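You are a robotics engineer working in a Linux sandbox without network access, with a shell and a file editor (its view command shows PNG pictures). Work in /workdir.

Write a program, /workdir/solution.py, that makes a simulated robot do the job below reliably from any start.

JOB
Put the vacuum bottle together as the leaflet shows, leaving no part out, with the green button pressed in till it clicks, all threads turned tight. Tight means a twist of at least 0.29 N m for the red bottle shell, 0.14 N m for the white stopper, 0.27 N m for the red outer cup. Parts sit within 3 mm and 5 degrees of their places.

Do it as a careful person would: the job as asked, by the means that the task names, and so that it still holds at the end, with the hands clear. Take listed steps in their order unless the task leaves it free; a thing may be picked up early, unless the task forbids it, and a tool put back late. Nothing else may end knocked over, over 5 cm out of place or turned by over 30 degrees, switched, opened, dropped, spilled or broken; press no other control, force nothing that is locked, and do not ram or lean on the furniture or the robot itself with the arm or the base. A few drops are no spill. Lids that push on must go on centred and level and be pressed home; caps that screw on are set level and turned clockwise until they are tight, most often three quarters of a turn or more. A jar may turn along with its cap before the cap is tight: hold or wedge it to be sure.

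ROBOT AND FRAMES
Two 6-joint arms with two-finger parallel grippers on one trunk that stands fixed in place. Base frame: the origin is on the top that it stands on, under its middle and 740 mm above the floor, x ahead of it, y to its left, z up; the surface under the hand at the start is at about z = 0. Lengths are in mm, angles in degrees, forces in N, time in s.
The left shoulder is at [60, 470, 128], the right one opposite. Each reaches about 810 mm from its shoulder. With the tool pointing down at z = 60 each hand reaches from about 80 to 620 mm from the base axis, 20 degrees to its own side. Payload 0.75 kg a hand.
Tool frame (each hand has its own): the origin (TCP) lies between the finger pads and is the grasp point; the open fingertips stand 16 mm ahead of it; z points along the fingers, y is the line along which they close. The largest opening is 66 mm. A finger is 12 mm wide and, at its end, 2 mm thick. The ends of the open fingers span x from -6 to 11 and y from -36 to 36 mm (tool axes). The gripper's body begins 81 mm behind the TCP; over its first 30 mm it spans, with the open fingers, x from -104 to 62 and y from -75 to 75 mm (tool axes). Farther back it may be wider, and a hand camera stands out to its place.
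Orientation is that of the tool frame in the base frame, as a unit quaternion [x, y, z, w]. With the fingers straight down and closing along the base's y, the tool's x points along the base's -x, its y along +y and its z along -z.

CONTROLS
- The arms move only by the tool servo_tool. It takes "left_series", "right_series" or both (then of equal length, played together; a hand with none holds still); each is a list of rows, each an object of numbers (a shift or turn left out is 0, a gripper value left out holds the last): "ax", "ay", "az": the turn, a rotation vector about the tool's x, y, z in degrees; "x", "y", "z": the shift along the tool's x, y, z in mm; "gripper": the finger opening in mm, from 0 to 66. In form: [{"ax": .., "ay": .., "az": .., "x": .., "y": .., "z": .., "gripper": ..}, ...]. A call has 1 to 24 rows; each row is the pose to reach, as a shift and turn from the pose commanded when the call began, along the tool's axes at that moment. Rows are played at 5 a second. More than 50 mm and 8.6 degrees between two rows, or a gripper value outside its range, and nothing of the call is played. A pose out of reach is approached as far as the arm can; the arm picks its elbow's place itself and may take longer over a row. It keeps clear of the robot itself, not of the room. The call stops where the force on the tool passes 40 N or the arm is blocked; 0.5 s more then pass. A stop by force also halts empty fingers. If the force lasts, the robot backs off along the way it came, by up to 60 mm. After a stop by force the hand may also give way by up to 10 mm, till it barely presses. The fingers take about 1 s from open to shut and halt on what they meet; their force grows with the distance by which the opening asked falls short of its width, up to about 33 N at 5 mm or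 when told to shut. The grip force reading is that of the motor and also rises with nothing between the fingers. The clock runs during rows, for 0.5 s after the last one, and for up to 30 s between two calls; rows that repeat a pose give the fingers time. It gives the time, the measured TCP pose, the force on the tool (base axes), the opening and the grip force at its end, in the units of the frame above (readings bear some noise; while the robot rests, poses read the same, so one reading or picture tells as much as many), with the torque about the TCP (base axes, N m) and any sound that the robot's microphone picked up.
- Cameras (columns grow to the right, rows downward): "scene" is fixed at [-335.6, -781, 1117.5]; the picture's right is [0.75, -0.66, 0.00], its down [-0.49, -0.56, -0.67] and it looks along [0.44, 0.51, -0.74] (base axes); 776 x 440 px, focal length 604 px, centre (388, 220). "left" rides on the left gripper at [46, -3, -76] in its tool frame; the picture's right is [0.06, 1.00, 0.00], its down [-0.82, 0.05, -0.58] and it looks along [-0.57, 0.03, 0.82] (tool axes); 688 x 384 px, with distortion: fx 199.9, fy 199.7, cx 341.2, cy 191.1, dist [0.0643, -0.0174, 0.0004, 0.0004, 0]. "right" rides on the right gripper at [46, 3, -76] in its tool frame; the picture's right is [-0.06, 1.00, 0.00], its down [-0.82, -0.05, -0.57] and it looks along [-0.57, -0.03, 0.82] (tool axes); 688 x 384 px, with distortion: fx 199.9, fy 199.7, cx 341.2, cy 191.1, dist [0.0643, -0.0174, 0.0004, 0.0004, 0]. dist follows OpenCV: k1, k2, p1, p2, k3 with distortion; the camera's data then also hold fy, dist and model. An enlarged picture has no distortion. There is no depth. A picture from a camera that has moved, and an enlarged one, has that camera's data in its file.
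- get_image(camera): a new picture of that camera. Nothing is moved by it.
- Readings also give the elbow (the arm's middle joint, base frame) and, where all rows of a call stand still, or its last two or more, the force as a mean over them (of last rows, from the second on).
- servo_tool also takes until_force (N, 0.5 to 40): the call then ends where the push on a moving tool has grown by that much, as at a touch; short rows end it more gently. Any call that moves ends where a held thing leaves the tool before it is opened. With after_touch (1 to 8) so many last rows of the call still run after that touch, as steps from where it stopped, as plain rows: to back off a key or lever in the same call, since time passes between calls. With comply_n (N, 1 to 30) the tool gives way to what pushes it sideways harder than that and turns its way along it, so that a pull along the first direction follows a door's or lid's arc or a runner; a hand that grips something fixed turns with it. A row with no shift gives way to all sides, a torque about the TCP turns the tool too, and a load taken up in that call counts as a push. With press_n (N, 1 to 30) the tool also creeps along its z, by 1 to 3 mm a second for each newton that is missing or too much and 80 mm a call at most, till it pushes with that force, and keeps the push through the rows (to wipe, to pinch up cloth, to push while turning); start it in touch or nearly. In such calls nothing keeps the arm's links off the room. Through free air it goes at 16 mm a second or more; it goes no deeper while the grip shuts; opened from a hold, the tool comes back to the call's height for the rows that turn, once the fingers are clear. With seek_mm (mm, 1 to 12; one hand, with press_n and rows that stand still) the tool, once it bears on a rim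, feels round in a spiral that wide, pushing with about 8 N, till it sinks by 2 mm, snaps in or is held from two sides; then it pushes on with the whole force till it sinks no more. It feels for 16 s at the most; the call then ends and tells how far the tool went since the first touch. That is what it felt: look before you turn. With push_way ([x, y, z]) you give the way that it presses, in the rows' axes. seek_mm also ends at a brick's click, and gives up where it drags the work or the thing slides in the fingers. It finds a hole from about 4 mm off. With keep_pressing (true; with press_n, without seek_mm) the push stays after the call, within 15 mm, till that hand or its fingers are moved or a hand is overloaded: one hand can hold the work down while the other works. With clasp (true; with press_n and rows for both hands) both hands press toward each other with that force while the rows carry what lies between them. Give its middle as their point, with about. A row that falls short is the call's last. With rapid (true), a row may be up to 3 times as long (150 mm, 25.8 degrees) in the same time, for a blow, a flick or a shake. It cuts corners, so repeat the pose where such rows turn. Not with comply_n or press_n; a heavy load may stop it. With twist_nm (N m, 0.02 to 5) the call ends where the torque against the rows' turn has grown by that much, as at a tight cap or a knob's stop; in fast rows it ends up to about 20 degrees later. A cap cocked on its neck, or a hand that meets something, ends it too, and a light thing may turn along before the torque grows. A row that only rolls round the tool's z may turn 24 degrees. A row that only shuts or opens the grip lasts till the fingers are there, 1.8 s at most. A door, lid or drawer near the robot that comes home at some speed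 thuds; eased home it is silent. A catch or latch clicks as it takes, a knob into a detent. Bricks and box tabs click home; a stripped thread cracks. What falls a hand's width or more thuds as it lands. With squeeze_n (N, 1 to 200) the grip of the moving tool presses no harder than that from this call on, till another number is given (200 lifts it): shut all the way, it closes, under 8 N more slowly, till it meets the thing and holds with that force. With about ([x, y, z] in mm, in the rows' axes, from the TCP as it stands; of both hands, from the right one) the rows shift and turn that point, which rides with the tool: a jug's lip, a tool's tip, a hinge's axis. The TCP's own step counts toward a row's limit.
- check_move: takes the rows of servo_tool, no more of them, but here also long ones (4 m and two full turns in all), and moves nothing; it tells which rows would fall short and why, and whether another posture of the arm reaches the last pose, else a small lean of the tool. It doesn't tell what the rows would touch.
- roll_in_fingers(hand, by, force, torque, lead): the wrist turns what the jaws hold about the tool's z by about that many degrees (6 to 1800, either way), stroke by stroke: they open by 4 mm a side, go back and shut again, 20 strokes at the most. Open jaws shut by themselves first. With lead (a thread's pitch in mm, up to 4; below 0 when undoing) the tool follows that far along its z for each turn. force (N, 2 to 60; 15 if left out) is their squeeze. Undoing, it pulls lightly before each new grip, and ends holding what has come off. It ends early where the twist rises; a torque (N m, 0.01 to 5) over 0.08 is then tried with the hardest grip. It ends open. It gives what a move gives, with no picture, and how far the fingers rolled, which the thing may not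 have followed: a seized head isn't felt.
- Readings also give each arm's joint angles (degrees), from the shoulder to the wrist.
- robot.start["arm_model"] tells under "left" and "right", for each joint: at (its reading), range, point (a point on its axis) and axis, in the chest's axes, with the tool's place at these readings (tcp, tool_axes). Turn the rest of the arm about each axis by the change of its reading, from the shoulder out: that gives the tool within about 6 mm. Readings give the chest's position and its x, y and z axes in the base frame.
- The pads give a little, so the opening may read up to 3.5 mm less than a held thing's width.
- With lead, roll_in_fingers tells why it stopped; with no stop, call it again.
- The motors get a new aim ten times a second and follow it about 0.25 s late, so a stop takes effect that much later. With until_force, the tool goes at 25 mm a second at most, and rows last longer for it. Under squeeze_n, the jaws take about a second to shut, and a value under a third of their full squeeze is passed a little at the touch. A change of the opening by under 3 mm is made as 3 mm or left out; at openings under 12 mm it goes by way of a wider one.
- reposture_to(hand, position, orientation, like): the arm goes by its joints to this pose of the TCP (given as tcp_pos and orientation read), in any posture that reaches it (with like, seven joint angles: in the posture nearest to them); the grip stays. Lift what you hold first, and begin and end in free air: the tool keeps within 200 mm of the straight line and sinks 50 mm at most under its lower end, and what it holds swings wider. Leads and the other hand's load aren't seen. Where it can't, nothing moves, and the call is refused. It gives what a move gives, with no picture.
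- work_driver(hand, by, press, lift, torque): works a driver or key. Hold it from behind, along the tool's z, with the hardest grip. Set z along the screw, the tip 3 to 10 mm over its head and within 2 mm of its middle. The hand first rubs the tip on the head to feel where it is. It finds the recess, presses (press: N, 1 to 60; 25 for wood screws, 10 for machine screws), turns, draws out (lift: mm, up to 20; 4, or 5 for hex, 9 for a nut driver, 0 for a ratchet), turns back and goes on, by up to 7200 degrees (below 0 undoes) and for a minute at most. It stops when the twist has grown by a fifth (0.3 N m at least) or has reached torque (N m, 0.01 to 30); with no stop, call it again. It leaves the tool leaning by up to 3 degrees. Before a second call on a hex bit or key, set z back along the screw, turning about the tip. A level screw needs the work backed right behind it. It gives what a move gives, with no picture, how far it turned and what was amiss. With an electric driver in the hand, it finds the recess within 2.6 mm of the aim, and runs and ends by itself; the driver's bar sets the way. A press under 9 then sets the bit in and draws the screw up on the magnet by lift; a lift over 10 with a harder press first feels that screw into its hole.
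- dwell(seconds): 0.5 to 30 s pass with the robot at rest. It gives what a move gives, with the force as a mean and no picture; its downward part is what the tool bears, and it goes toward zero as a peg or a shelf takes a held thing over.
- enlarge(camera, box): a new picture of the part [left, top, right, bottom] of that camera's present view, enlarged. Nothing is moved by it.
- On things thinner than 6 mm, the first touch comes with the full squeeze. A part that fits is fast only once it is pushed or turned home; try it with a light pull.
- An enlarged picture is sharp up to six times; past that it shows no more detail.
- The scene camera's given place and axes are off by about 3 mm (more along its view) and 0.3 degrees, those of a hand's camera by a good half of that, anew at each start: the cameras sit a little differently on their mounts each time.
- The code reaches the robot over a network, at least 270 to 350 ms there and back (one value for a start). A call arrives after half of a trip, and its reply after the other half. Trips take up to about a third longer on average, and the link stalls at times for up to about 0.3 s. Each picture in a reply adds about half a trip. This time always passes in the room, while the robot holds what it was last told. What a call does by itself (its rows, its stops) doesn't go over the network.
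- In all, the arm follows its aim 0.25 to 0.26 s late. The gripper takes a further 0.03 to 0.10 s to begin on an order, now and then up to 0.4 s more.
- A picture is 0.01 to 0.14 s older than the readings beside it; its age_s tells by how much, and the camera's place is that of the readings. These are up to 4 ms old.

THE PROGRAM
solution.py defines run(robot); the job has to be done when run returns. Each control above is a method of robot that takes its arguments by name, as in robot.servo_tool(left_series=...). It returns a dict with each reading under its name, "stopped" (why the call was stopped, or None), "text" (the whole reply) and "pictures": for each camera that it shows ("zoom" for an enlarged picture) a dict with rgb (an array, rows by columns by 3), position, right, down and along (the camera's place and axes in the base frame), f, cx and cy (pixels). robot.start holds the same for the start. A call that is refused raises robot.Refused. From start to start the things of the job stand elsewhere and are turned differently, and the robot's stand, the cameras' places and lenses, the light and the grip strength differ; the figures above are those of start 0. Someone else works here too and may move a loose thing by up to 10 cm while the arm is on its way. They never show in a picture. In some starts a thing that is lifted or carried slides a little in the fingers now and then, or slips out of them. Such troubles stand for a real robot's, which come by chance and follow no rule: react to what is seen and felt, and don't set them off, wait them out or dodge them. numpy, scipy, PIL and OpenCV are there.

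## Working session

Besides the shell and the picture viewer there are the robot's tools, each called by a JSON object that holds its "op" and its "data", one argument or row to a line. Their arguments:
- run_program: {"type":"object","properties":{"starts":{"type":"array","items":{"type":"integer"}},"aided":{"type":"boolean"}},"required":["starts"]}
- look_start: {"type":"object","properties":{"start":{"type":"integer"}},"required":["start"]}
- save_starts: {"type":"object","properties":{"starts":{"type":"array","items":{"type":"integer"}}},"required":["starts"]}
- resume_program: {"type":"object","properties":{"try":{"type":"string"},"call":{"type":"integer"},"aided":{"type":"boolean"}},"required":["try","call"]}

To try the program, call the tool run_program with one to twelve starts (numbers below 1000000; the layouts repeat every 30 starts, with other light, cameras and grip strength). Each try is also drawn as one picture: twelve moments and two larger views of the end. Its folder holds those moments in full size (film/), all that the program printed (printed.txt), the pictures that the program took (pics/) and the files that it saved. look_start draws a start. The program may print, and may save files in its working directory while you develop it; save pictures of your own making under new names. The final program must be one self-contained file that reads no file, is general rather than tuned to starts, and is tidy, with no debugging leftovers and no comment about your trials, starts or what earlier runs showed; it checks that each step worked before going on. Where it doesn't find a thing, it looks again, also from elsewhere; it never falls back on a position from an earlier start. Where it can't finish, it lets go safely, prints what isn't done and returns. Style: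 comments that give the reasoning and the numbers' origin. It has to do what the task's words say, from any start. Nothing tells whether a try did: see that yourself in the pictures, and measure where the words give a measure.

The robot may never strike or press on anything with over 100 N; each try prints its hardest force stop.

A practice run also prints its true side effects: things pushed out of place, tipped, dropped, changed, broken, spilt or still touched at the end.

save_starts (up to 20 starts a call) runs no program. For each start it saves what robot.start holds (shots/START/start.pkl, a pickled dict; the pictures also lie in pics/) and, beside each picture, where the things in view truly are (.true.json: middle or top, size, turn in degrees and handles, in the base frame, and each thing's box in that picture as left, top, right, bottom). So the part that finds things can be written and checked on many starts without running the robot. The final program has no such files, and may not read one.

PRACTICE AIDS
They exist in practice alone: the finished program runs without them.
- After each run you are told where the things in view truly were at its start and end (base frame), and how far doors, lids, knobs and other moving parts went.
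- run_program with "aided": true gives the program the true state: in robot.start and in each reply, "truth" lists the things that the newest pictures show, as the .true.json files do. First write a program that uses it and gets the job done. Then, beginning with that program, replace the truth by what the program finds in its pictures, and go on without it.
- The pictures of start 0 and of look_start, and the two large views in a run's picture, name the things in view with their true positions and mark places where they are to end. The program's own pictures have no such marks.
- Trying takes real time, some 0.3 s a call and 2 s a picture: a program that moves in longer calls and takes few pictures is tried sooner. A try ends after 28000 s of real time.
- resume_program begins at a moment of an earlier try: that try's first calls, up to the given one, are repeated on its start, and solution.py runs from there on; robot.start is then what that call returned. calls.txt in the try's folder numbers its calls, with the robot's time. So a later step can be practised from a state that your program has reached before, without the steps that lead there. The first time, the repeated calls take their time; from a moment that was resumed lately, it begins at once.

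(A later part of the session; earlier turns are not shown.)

View /tmp/a.png

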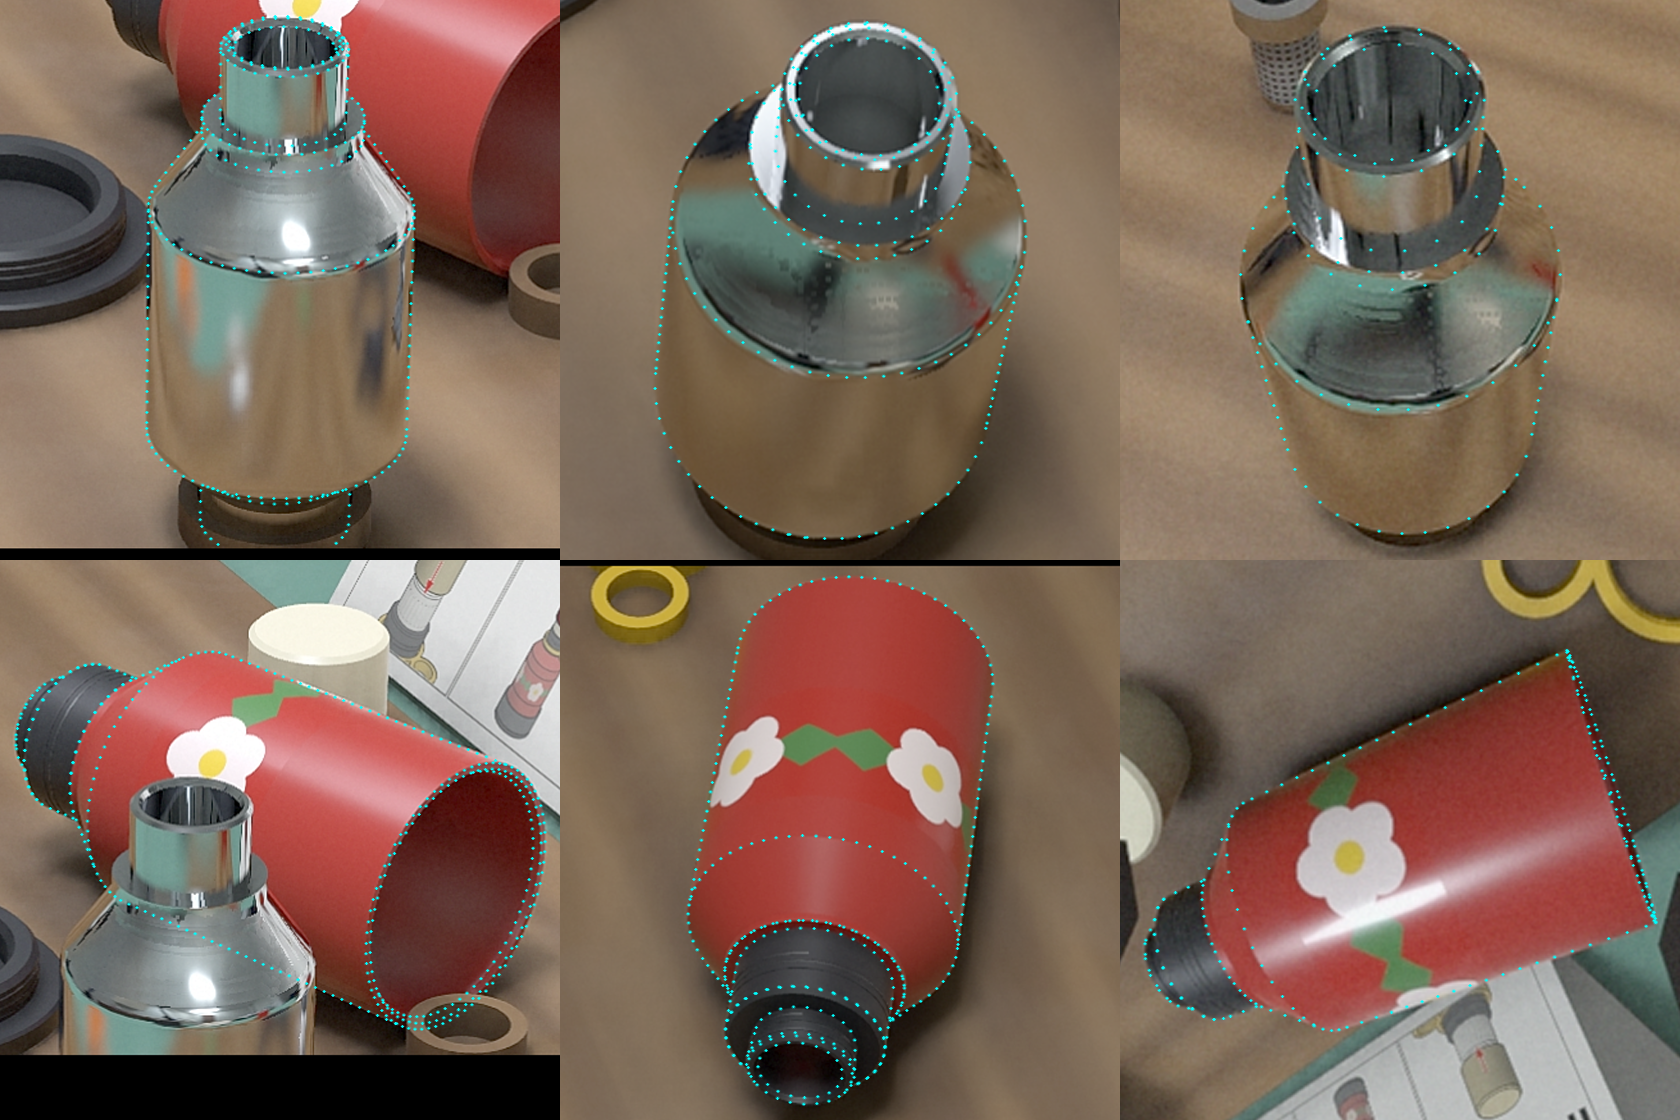

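```bash
cd /workdir && wc -l src/* dev/* && cat src/10_frames.py src/20_shapes.py
```

```text
   93 src/10_frames.py
  197 src/20_shapes.py
   95 src/30_arm.py
  166 src/40_view.py
  199 src/50_belief.py
  121 src/60_motion.py
  145 src/65_plan.py
   50 src/70_eyes.py
  139 src/80_job.py
    3 dev/L
   49 dev/base0.py
    4 dev/base1.py
    9 dev/build.py
   49 dev/camfit.py
   35 dev/fake.py
   58 dev/fing.py
  107 dev/geo.py
   81 dev/hooks.py
   62 dev/kin0.py
    7 dev/lay.py
   26 dev/lib.py
   11 dev/mont.py
   13 dev/seed.py
   87 dev/vis0.py
    3 dev/x1.py
 1809 total
"""Puts the vacuum bottle together in the order of its leaflet.

The arms are soft and their readings are a few degrees off, so nothing is done by readings alone.
The outlines of known shapes are fitted to the pictures, and one Kalman filter turns these fits
into the places of the parts, the cameras and the hands. Lengths are in mm, angles in radians.
"""
import itertools

import cv2
import numpy as np
from scipy.spatial import ConvexHull

DEG = np.pi / 180
EX, EY, EZ = np.eye(3)


class Setback(Exception):
    """A move did not have its effect; the step is taken up again after a new look."""


# ---------------------------------------------------------------------------------------------
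# Frames: a pose is a 4 x 4 matrix, a twist is (shift, rotation vector).

def length(v):
    return np.linalg.norm(v, axis=-1)


def unit(v):
    return v / np.maximum(length(v), 1e-12)[..., None]


def cross_matrix(v):
    return np.array([[0, -v[2], v[1]], [v[2], 0, -v[0]], [-v[1], v[0], 0]])


def angle_between(a, b):
    return np.arccos(np.clip(unit(a) @ unit(b), -1, 1))


def shift(offset):
    pose = np.eye(4)
    pose[:3, 3] = offset
    return pose


def turn(vector, about=None):
    pose = np.eye(4)
    pose[:3, :3] = cv2.Rodrigues(np.array(vector, float))[0]
    if about is not None:
        pose[:3, 3] = about - pose[:3, :3] @ about
    return pose


def swing(a, b, about=None):
    """The shortest turn that takes direction a to direction b."""
    axis = np.cross(a, b)
    return turn((unit(axis) if length(axis) > 1e-9 else EY) * angle_between(a, b), about)


def inverse(pose):
    result = np.eye(4)
    result[:3, :3] = pose[:3, :3].T
    result[:3, 3] = -pose[:3, 3] @ pose[:3, :3]
    return result


def carry(pose, points):
    return points @ pose[:3, :3].T + pose[:3, 3]


def twisted(pose, twist, point):
    """The pose after a twist about one of its own points; the twist is in the outer axes."""
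    return shift(twist[:3]) @ turn(twist[3:], carry(pose, point)) @ pose


def twist_between(a, b, point=np.zeros(3)):
    """The twist that takes pose a to pose b: the inverse of twisted()."""
    m = b[:3, :3] @ a[:3, :3].T
    sine = np.array([m[2, 1] - m[1, 2], m[0, 2] - m[2, 0], m[1, 0] - m[0, 1]]) / 2
    angle = np.arctan2(length(sine), (np.trace(m) - 1) / 2)
    return np.r_[carry(b, point) - carry(a, point), unit(sine) * angle]


def transfer(rotation, point):
    """Matrix that gives a twist about another point and in other axes."""
    matrix = np.kron(np.eye(2), rotation.T)
    matrix[:3, 3:] = -rotation.T @ cross_matrix(point)
    return matrix


def spread(shifts, turns):
    """Covariance of a pose from standard deviations in mm and degrees."""
    return np.diag(np.r_[np.broadcast_to(shifts, 3), np.broadcast_to(turns, 3) * DEG] ** 2)
# ---------------------------------------------------------------------------------------------
# Shapes. Each solid tells where rays meet it, how far points are from it and where its edges lie.

class Turned:
    """A solid of revolution about z, from its counter-clockwise (radius, height) outline."""

    MARGIN = 70  # distances are tabulated this far around the solid

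    def __init__(self, outline, offset=(0, 0, 0)):
        self.outline = np.array(outline, float)
        self.offset = np.array(offset, float)
        self.sides = np.roll(self.outline, -1, 0) - self.outline
        self.normals = unit(self.sides[:, ::-1] * [1, -1])
        self.real = 2 * self.outline[:, 0] + self.sides[:, 0] > 0  # the axis is no surface
        self.table = None

    def pierce(self, eye, rays):
        """How far each ray goes until it meets the solid: every side is a piece of a cone."""
        eye = eye - self.offset
        start, side = self.outline[self.real], self.sides[self.real]
        rise = np.where(abs(side[:, 1]) < 1e-3, 1e-3, side[:, 1])
        slope = side[:, 0] / rise
        radius, growth = start[:, 0] + slope * (eye[2] - start[:, 1]), slope * rays[:, 2:]
        a = 1 - rays[:, 2:] ** 2 - growth ** 2
        b = (rays[:, :2] @ eye[:2])[:, None] - radius * growth
        square = b * b - a * (eye[:2] @ eye[:2] - radius ** 2)
        way = (np.multiply.outer([1, -1], np.sqrt(np.maximum(square, 0))) - b) / (a + 1e-12)
        share = (eye[2] + way * rays[:, 2:] - start[:, 1]) / rise
        return np.where((square > 0) & (share >= 0) & (share <= 1) & (way > 0), way, np.inf).min((0, 2))

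    def distance(self, points):
        if self.table is None:
            r, z = (self.outline.max(0) + [self.MARGIN, 2 * self.MARGIN]).astype(int)
            grid = np.stack(np.meshgrid(np.arange(2 * r), np.arange(2 * z), indexing='ij'), -1) / 2
            gap = grid[:, :, None] - [0, self.MARGIN] - self.outline[self.real]
            sides = self.sides[self.real]
            share = np.clip((gap * sides).sum(-1) / (sides ** 2).sum(-1), 0, 1)
            self.table = length(gap - share[..., None] * sides).min(-1)
            inside = np.zeros(self.table.shape, np.uint8)
            cv2.fillPoly(inside, [np.int32(np.round(2 * (self.outline[:, ::-1] + [self.MARGIN, 0])))], 1)
            self.table[inside > 0] *= -1
        points = points - self.offset
        cells = np.int32(2 * np.c_[length(points[:, :2]), points[:, 2] + self.MARGIN] + 0.5)
        return self.table[tuple(np.clip(cells, 0, np.array(self.table.shape) - 1).T)]

    def ring(self, radius, height, step):
        angles = np.linspace(0, 2 * np.pi, max(12, int(2 * np.pi * radius / step)), endpoint=False) + height
        outward = np.c_[np.cos(angles), np.sin(angles), 0 * angles]
        return self.offset + radius * outward + height * EZ, outward[:, [1, 0, 2]] * [-1, 1, 0]

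    def edges(self, eye, step):
        """Points and directions on the creases, and on the lines where the sight grazes a side."""
        eye = eye - self.offset
        found = []
        for i, (corner, side, normal) in enumerate(zip(self.outline, self.sides, self.normals)):
            if corner[0] > 0 and normal @ self.normals[i - 1] < np.cos(20 * DEG):
                found.append(self.ring(*corner, step))
            count = int(length(side) / step + 0.5)
            cosine = (normal @ corner - normal[1] * eye[2]) / (normal[0] * length(eye[:2]) + 1e-9)
            if count and normal[0] > 0.05 and abs(cosine) < 1:
                for angle in np.arctan2(eye[1], eye[0]) + np.arccos(cosine) * np.array([1, -1]):
                    plane = np.array([[np.cos(angle), np.sin(angle), 0], EZ])
                    line = corner + np.outer((np.arange(count) + 0.5) / count, side)
                    found.append((self.offset + line @ plane, np.tile(unit(side) @ plane, (count, 1))))
        return found

    def skin(self, step):
        rings = [self.ring(*(corner + share * side), step)[0]
                 for corner, side in zip(self.outline[self.real], self.sides[self.real])
                 for share in np.linspace(0, 1, int(length(side) / step) + 1, endpoint=False)]
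        return np.concatenate(rings)


class Block:
    """The convex hull of some corners; lines are the pairs of corners that show as edges."""

    def __init__(self, corners, lines=()):
        self.corners = np.array(corners, float)
        self.hull = ConvexHull(self.corners)
        self.planes = np.unique(self.hull.equations.round(5), axis=0)
        self.lines = lines

    def pierce(self, eye, rays):
        height, closing = self.planes @ np.r_[eye, 1], rays @ self.planes[:, :3].T + 1e-12
        way = -height / closing
        enter = np.where(closing < 0, way, -np.inf).max(1)
        leave = np.where(closing > 0, way, np.inf).min(1)
        return np.where((enter < leave) & (enter > 0), enter, np.inf)

    def distance(self, points):
        return (points @ self.planes[:, :3].T + self.planes[:, 3]).max(1)

    def line(self, pair, step):
        a, b = self.corners[list(pair)]
        count = int(length(b - a) / step) + 1
        return a + np.outer((np.arange(count) + 0.5) / count, b - a), np.tile(unit(b - a), (count, 1))

    def edges(self, eye, step):
        return [self.line(pair, step) for pair in self.lines]

    def skin(self, step):
        pairs = {tuple(sorted(pair)) for face in self.hull.simplices for pair in itertools.combinations(face, 2)}
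        return np.concatenate([self.corners] + [self.line(pair, step)[0] for pair in sorted(pairs)])


def box(xs, ys, zs, lines=()):
    return Block(list(itertools.product(xs, ys, zs)), lines)


def rod(radius, height, offset=(0, 0, 0)):
    return Turned([(0, 0), (radius, 0), (radius, height), (0, height)], offset)


def tube(inner, outer, height, offset=(0, 0, 0)):
    return Turned([(inner, 0), (outer, 0), (outer, height), (inner, height)], offset)


class Shape:
    """Solids that move as one."""

    def __init__(self, *solids, step=12):
        self.solids = solids
        self.skin = np.concatenate([solid.skin(step) for solid in solids])
        self.middle = (self.skin.min(0) + self.skin.max(0)) / 2
        self.reach = length(self.skin - self.middle).max() + 1

    def pierce(self, eye, rays):
        way = np.full(len(rays), np.inf)
        near = length(np.cross(rays, self.middle - eye)) < self.reach
        if near.any():
            way[near] = np.min([solid.pierce(eye, rays[near]) for solid in self.solids], 0)
        return way

    def distance(self, points):
        gap = length(points - self.middle) - self.reach
        near = gap < Turned.MARGIN
        if near.any():
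            gap[near] = np.min([solid.distance(points[near]) for solid in self.solids], 0)
        return gap

    def edges(self, eye, step):
        found = [edge for solid in self.solids for edge in solid.edges(eye, step)]
        return np.concatenate([edge[0] for edge in found]), np.concatenate([edge[1] for edge in found])


class Part(Shape):
    """A part of the bottle. Its frame lies in the middle of its underside, z along its axis."""

    def __init__(self, colour, seat, outline, *more):
        super().__init__(Turned(outline), *more, step=8)
        self.colour = colour
        self.seat = seat  # height of its underside over that of the foot, once in place
        self.radius, self.height = np.max(outline, 0)
        self.centre = EZ * self.height / 2


# The outlines were measured in enlarged pictures of the parts; the order is the leaflet's.
PARTS = {
    'foot': Part('dark', 0, [(0, 0), (48, 0), (48, 8), (39.5, 8), (39.5, 16.8), (37.4, 20), (31.9, 20),
                             (29.9, 16.9), (29.9, 8), (0, 8)]),
    'cushion': Part('orange', 8, [(0, 0), (27, 0), (29, 1.9), (29, 24), (23.6, 24), (20.6, 19.4),
                                  (20.6, 10), (0, 10)]),
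    'liner': Part('mirror', 18, [(0, 0), (18, 0), (20, 2), (20, 16), (35, 28), (35, 94), (21, 115), (21, 121),
                                 (16, 121), (16, 143), (14.5, 145), (12.7, 145), (12.7, 100), (0, 100)]),
    'gasket': Part('white', 139, [(18, 0), (21, 0), (21, 11), (18, 11), (16.9, 9.4), (16.9, 1.4)]),
    'shell': Part('red', 8, [(41, 0), (43, 0), (43, 116), (28.5, 135), (28.5, 138), (25.2, 138), (25.2, 159),
                             (24.2, 160), (16.6, 160), (16.6, 171), (15.8, 172), (13.6, 172), (13.6, 157),
                             (22, 157), (22, 138), (40, 115), (40, 2)]),
    'bumper': Part('dark', 8, [(44.9, 0), (48, 0), (48, 30), (44.9, 30), (44, 27.7), (44, 0.9)]),
    'ring': Part('yellow', 146, [(26.5, 0), (31, 0), (31, 8), (26.5, 8)], tube(11, 16, 8, (45, 0, 0))),
    'strainer': Part('metal', 146, [(0, 0), (11, 0), (11.8, 0.7), (11.8, 34), (16, 34), (16, 43), (9.6, 43),
                                    (9.6, 3), (0, 3)]),
    'stopper': Part('white', 168, [(17.5, 0), (20, 0), (20, 27.3), (18.4, 29), (5.5, 29), (4.3, 26.8),
                                   (4.3, 23), (0, 23), (0, 21), (17.5, 21)]),
    'button': Part('green', 192, [(0, 0), (2.9, 0), (3.9, 0.8), (3.9, 5), (9, 5), (9, 12.7), (7.5, 14.5),
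                                  (0, 14.5)]),
    'inner cup': Part('cream', 168, [(21.5, 0), (24, 0), (24, 41.8), (22, 44), (0, 44), (0, 41), (21.5, 41)]),
    'outer cup': Part('red', 154, [(26.5, 0), (29.5, 0), (29.5, 62.7), (27.6, 65), (0, 65), (0, 62), (26.5, 62)]),
}

# The work board, with its frame on the table under its middle, and the wooden nests on it.
BOARD_TOP = 8
BOARD_HALF = np.array([185, 450])
BOX_EDGES = [(a, a + bit) for a in range(8) for bit in (1, 2, 4) if not a & bit]
BOARD = Shape(box((-185, 185), (-450, 450), (0, BOARD_TOP), BOX_EDGES),
              tube(21, 27, 12, (-45, -170, BOARD_TOP)),
              tube(13, 18, 12, (95, -110, BOARD_TOP)),
              tube(5, 9, 4, (-65, -385, BOARD_TOP)))

# What stands round the board, in its frame: the leaflet's stand (with 80 mm of play to either
# side), the cloth and the wall.
LEAFLET = Shape(Block([(x, y, z) for y in (-290, 290) for x, z in ((194, 0), (285, 268), (300, 268), (395, 0))]))
CLOTH = Shape(box((-175, 45), (-640, -475), (0, 75)))
WALL = Shape(box((-900, 900), (680, 900), (0, 1200)), step=500)
# The camera mast rises from the base's origin and leans back.
MAST = Shape(rod(50, 60), Block([(x + lean, y, z) for x in (-30, 30) for y in (-30, 30)
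                                 for lean, z in ((0, 0), (-100, 900))]), step=100)
```

```bash
cd /workdir && cat src/30_arm.py src/40_view.py
```

```text
# ---------------------------------------------------------------------------------------------
# The arms. Joints: yaw, shoulder, elbow, roll, pitch, spin. The lengths are those of arm_model.

SIDES = ('left', 'right')
SHOULDER = {'left': np.array([60., 470, 128]), 'right': np.array([60., -470, 128])}
READING_SIGN = {'left': np.array([-1, 1, 1, -1, 1, -1]), 'right': np.ones(6)}
JOINT_AXES = np.array([EZ, EY, EY, EZ, EY, EZ])
LINKS = np.array([[0, 0, 0], [59.55, 0, 300], [0, 0, 300], [0, 0, 0], [0, 0, 0], [0, 0, 199.8]])
# The joints' ranges less a reserve; the pitch also keeps off 0, where roll and spin fall together.
LOWEST = np.array([-150, -100, 19, -165, 14, -168]) * DEG
HIGHEST = np.array([150, 67, 170, 165, 121, 168]) * DEG
FULL_OPENING = 66


def other(side):
    return SIDES[side == 'left']


def chain(side, joints):
    """The frames of the six links, each at its joint, and of the tool."""
    pose, frames = shift(SHOULDER[side]), []
    for axis, angle, link in zip(JOINT_AXES, joints, LINKS):
        frames.append(pose @ turn(axis * angle))
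        pose = frames[-1] @ shift(link)
    return frames + [pose]


def tool_pose(side, joints):
    return chain(side, joints)[-1]


def joint_twists(side, joints, point=np.zeros(3)):
    """The tool's twist about a point of the room for each joint."""
    frames = np.array(chain(side, joints)[:6])
    axes = np.einsum('nij,nj->ni', frames[:, :3, :3], JOINT_AXES)
    return np.c_[np.cross(axes, point - frames[:, :3, 3]), axes].T


def joints_for(side, pose):
    """Joint angles with the elbow up; out of reach they are those of the stretched arm."""
    wrist = carry(pose, -LINKS[5]) - SHOULDER[side]
    upper, fore, kink = length(LINKS[1]), length(LINKS[2]), np.arctan2(LINKS[1, 0], LINKS[1, 2])
    bend = np.arccos(np.clip((wrist @ wrist - upper ** 2 - fore ** 2) / (2 * upper * fore), -1, 1))
    yaw, elbow = np.arctan2(wrist[1], wrist[0]), bend + kink
    shoulder = (np.arctan2(length(wrist[:2]), wrist[2]) - kink
                - np.arctan2(fore * np.sin(bend), upper + fore * np.cos(bend)))
    m = turn(-EY * (shoulder + elbow)) @ turn(-EZ * yaw) @ pose
    return np.array([yaw, shoulder, elbow, np.arctan2(m[1, 2], m[0, 2]), np.arccos(np.clip(m[2, 2], -1, 1)),
                     np.arctan2(m[2, 1], -m[2, 0])])


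def leeway(joints):
    """The least angle by which any joint stays inside its range."""
    return min((joints - LOWEST).min(), (HIGHEST - joints).min())


# A finger, with y = 0 at the inside of its tip: a wedge whose inner face flares by 6 degrees. The
# first five corners span the three edges that the hand's camera sees against the background.
FINGER_CORNERS = np.array([(17.83, 22.75, -30), (8.58, 2.62, 16), (8.13, 0, 16), (-0.95, 0, 16), (-19.45, 5.21, -35),
                           (-0.95, 2.6, 16), (20, 5.2, -35), (-19, 22.7, -30)])
FINGER_ROOT = np.array(list(itertools.product((-28, 28), (6.5, 26), (-43, -56)))
                       + list(itertools.product((-19, 19), (6, 25), (-33, -75))))
FINGERS = {sign: Shape(Block(FINGER_CORNERS * [1, sign, 1], [(0, 1), (2, 3), (3, 4)]),
                       Block(FINGER_ROOT * [1, sign, 1]), step=9) for sign in (1, -1)}
FINGERTIP = np.array([3.6, 0, 16])
# Rail, camera, bracket and motors, in the tool's frame.
PALM = Shape(box((-21, 21), (-77, 77), (-100, -73)), box((20, 62), (-12, 12), (-95, -78)),
             box((-106, -25), (-23, 23), (-137, -90)), box((-38, 38), (-38, 38), (-200, -100)), step=16)
PEDESTAL = Shape(rod(75, 170, (0, 0, -128)), rod(120, 25, (0, 0, -128)), step=100)
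UPPER_ARM = Shape(rod(45, 300), rod(62, 90, (35, 0, 250)), step=40)
FOREARM = Shape(rod(28, 300), rod(42, 140, (0, 0, 190)), rod(50, 90), step=30)


def hand_pieces(pose, opening):
    return [(PALM, pose)] + [(FINGERS[sign], pose @ shift(EY * sign * opening / 2)) for sign in (1, -1)]


def arm_pieces(side, joints, opening):
    frames = chain(side, joints)
    return [(UPPER_ARM, frames[1]), (FOREARM, frames[2])] + hand_pieces(frames[6], opening)


def skin_of(pieces):
    return np.concatenate([carry(pose, shape.skin) for shape, pose in pieces])


def clearance(points, pieces):
    """The least distance from any of the points to any of the pieces."""
    low, high = points.min(0), points.max(0)
    gap = float(Turned.MARGIN)
    for shape, pose in pieces:
        middle = carry(pose, shape.middle)
        if length(middle - np.clip(middle, low, high)) - shape.reach < gap:
            gap = min(gap, shape.distance(carry(inverse(pose), points)).min())
    return gap
# ---------------------------------------------------------------------------------------------
# Pictures, and the fit of a shape's edges to them. All of it is in the camera's frame.

class View:
    DIRECTIONS = 8

    def __init__(self, camera, picture):
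        self.camera = camera
        self.rgb = picture['rgb']
        self.focal = picture['f']
        self.centre = np.array([picture['cx'], picture['cy']]) - 0.5
        self.size = np.array(self.rgb.shape[1::-1])
        # In logarithms an edge is as strong in shade as in light; the 20 damps the grain of dark parts.
        self.log = np.log(cv2.GaussianBlur(self.rgb.astype(np.float32), (0, 0), 0.8) + 20)
        self.edge_maps = None

    def project(self, points):
        return self.centre + self.focal * points[..., :2] / np.maximum(points[..., 2:], 1e-3)

    def rays(self, pixels):
        return unit(np.c_[(pixels - self.centre) / self.focal, np.ones(len(pixels))])

    def contains(self, pixels, border=3):
        return ((pixels > border) & (pixels < self.size - 1 - border)).all(-1)

    def cells(self, pixels):
        """Row and column of the nearest pixels."""
        return tuple(np.clip(pixels[..., i] + 0.5, 0, self.size[i] - 1).astype(np.intp) for i in (1, 0))

    def edge_likeness(self, pixels, normals, tolerance):
        """Near 1 where an edge runs close by in the right direction, near 0 in clutter or blank."""
        if self.edge_maps is None:
            smooth = cv2.GaussianBlur(self.log, (0, 0), 0.9)
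            dx, dy = (cv2.Sobel(smooth, cv2.CV_32F, *order) * 250 for order in ((1, 0), (0, 1)))
            grain = np.median(np.hypot(dx, dy).max(2))
            level = max(50, 3.5 * grain)
            found = cv2.Canny(dx.astype(np.int16), dy.astype(np.int16), 0.6 * level, level, L2gradient=True) > 0
            doubled = np.arctan2(2 * (dx * dy).sum(2), (dx * dx - dy * dy).sum(2))
            self.edge_maps = np.array([
                cv2.distanceTransform(np.uint8(~(found & (np.cos(doubled - angle) > np.cos(36 * DEG)))), cv2.DIST_L2, 3)
                for angle in np.arange(self.DIRECTIONS) * 2 * np.pi / self.DIRECTIONS]).clip(0, 999)
        way = np.round(np.arctan2(normals[:, 1], normals[:, 0]) * self.DIRECTIONS / np.pi).astype(int)
        rows, columns = self.cells(pixels)
        along, across = (np.exp(-0.5 * (self.edge_maps[(way + k) % self.DIRECTIONS, rows, columns] / tolerance) ** 2)
                         for k in (0, self.DIRECTIONS // 2))
        return (along - 0.4 * across) * self.contains(pixels)

    def crossings(self, pixels, normals, span):
        """Offsets and weights of the five strongest edges that cross each normal within the span."""
        steps = np.arange(-span - 2, span + 3)[:, None]
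        colours = 0
        for sideways in (-1.5, 0, 1.5):
            at = np.float32((pixels + sideways * normals[:, ::-1] * [1, -1])[:, None] + steps * normals[:, None])
            colours += cv2.remap(self.log, at[..., 0], at[..., 1], cv2.INTER_LINEAR, borderMode=cv2.BORDER_REPLICATE)
        slope = length(colours[:, 2:] - colours[:, :-2]) / 6
        before, here, after = slope[:, :-2], slope[:, 1:-1], slope[:, 2:]
        peaks = np.where((here > before) & (here >= after), here, 0)
        best = np.argsort(-peaks, 1)[:, :5]
        before, after, peaks = (np.take_along_axis(a, best, 1) for a in (before, after, peaks))
        offsets = best - span + np.clip(0.5 * (before - after) / np.minimum(before - 2 * peaks + after, -1e-9), -.5, .5)
        return offsets, peaks ** 2 / (peaks ** 2 + 0.04 ** 2)  # a step of 4 % a pixel counts half


def unhidden(points, pieces, slack=1.0):
    """Which points the camera sees past the pieces."""
    ways = length(points)
    seen = np.ones(len(points), bool)
    for shape, pose in pieces:
        seen &= shape.pierce(inverse(pose)[:3, 3], points / ways[:, None] @ pose[:3, :3]) > ways - slack
    return seen


class Edges:
    """The edges that a view would show of some pieces, at about every fourth pixel."""

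    def __init__(self, view, pieces, screens):
        found = []
        for shape, pose in pieces:
            step = 4 * length(carry(pose, shape.middle)) / view.focal
            points, directions = shape.edges(inverse(pose)[:3, 3], np.clip(step, shape.reach / 40, shape.reach / 6))
            found.append(np.c_[carry(pose, points), directions @ pose[:3, :3].T])
        found = np.concatenate(found)
        found = found[unhidden(found[:, :3], pieces, 0.6)]
        whole = len(found)
        found = found[(found[:, 2] > 10) & view.contains(view.project(found[:, :3]))]
        found = found[unhidden(found[:, :3], screens)]
        self.share = len(found) / max(whole, 1)
        self.view, self.pieces, self.points = view, pieces, found[:, :3]
        self.pixels = view.project(self.points)
        self.normals = unit(view.project(self.points + 0.05 * found[:, 3:]) - self.pixels)[:, ::-1] * [1, -1]

    def __len__(self):
        return len(self.points)

    def flow(self, pivot):
        """How each point's pixel moves with a twist about the pivot."""
        depth = self.points[:, 2:, None]
        along = np.dstack([np.tile(np.eye(2), (len(self), 1, 1)), -self.points[:, :2, None] / depth])
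        along *= self.view.focal / depth
        return np.dstack([along, np.cross((self.points - pivot)[:, None], along)])

    def on_outline(self):
        """Which points border on the background, where an edge can be counted on."""
        free = [unhidden(1e4 * self.view.rays(self.pixels + side * self.normals), self.pieces) for side in (1.5, -1.5)]
        return free[0] != free[1]


class Match:
    """The pose near a guess at which a body's edges lie best on those of a view.

    pieces(pose) gives the body's pieces; doubt is the guess's covariance about the body's pivot.
    """

    FEWEST = 14

    def __init__(self, view, pieces, pivot, guess, doubt, screens):
        self.pose, self.quality, self.share = guess, 0, 0
        edges = Edges(view, pieces(guess), screens)
        if len(edges) < self.FEWEST:
            return
        self.share = edges.share
        twist = self.search(edges, carry(guess, pivot), doubt)
        for span, widths in ((7, (2.5, 2, 1.5)), (5, (1.5, 1.2, 1)), (3, (1, 0.8, 0.8))):
            self.pose = twisted(guess, twist, pivot)
            edges = Edges(view, pieces(self.pose), screens)
            if len(edges) < self.FEWEST:
                return
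            offsets, strengths = view.crossings(edges.pixels, edges.normals, span)
            rows = np.einsum('ni,nij->nj', edges.normals, edges.flow(carry(self.pose, pivot)))
            step = np.zeros(6)
            for width in widths:  # each point is drawn to its edges by their nearness, ever more choosily
                pulls = strengths * np.exp(-0.5 * ((offsets - (rows @ step)[:, None]) / width) ** 2)
                total = pulls.sum(1)
                weights = total / (total + 0.3) / width ** 2
                information = rows.T * weights @ rows
                gradient = rows.T @ (weights * (pulls * offsets).sum(1) / (total + 1e-12))
                step = np.linalg.solve(np.eye(6) + doubt @ information, doubt @ gradient - twist)
            twist = twist + step
        self.pose = twisted(self.pose, step, pivot)
        self.edges, self.share, self.support = edges, edges.share, pulls.max(1)
        outline = edges.on_outline()
        self.quality = (self.support @ (0.15 + outline)) / (0.15 + outline).sum()
        # Neighbouring points err alike, so all of them count as 12 that are good to half a pixel
        # and to the 0.2 mm of the outlines.
        error = np.hypot(0.5, 0.2 * view.focal / np.median(length(edges.points)))
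        trust = min(12, len(edges) / 4) / len(edges) * (width / error) ** 2
        self.information, self.gradient = trust * information, trust * (gradient - information @ step)

    @staticmethod
    def search(edges, pivot, doubt):
        """Tries random twists within the doubt, in ever narrower rounds about the best."""
        values, vectors = np.linalg.eigh(doubt)
        root = vectors * np.sqrt(np.maximum(values, 0))
        some = slice(None, None, len(edges) // 120 + 1)
        flow = edges.flow(pivot)[some] @ root
        squares, ways = np.linalg.eigh(np.einsum('nij,nik->jk', flow, flow) / len(flow))
        root, flow, sways = root @ ways, flow @ ways, np.sqrt(np.maximum(squares, 1e-9))
        best, scope = np.zeros(6), sways.max()
        random = np.random.default_rng(0)
        while scope > 0.9:
            tries = best + random.normal(size=(900, 6)) * np.minimum(1.5 * scope / sways, 1.2) * (sways > scope / 8)
            tries[0] = best
            pixels = edges.pixels[some] + (flow @ tries.T).transpose(2, 0, 1)
            scores = edges.view.edge_likeness(pixels, edges.normals[some], max(1.2, scope / 3)).mean(1)
            best, scope = tries[np.argmax(scores - 0.004 * (tries ** 2).sum(1))], scope / 2.5
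        return root @ best
```

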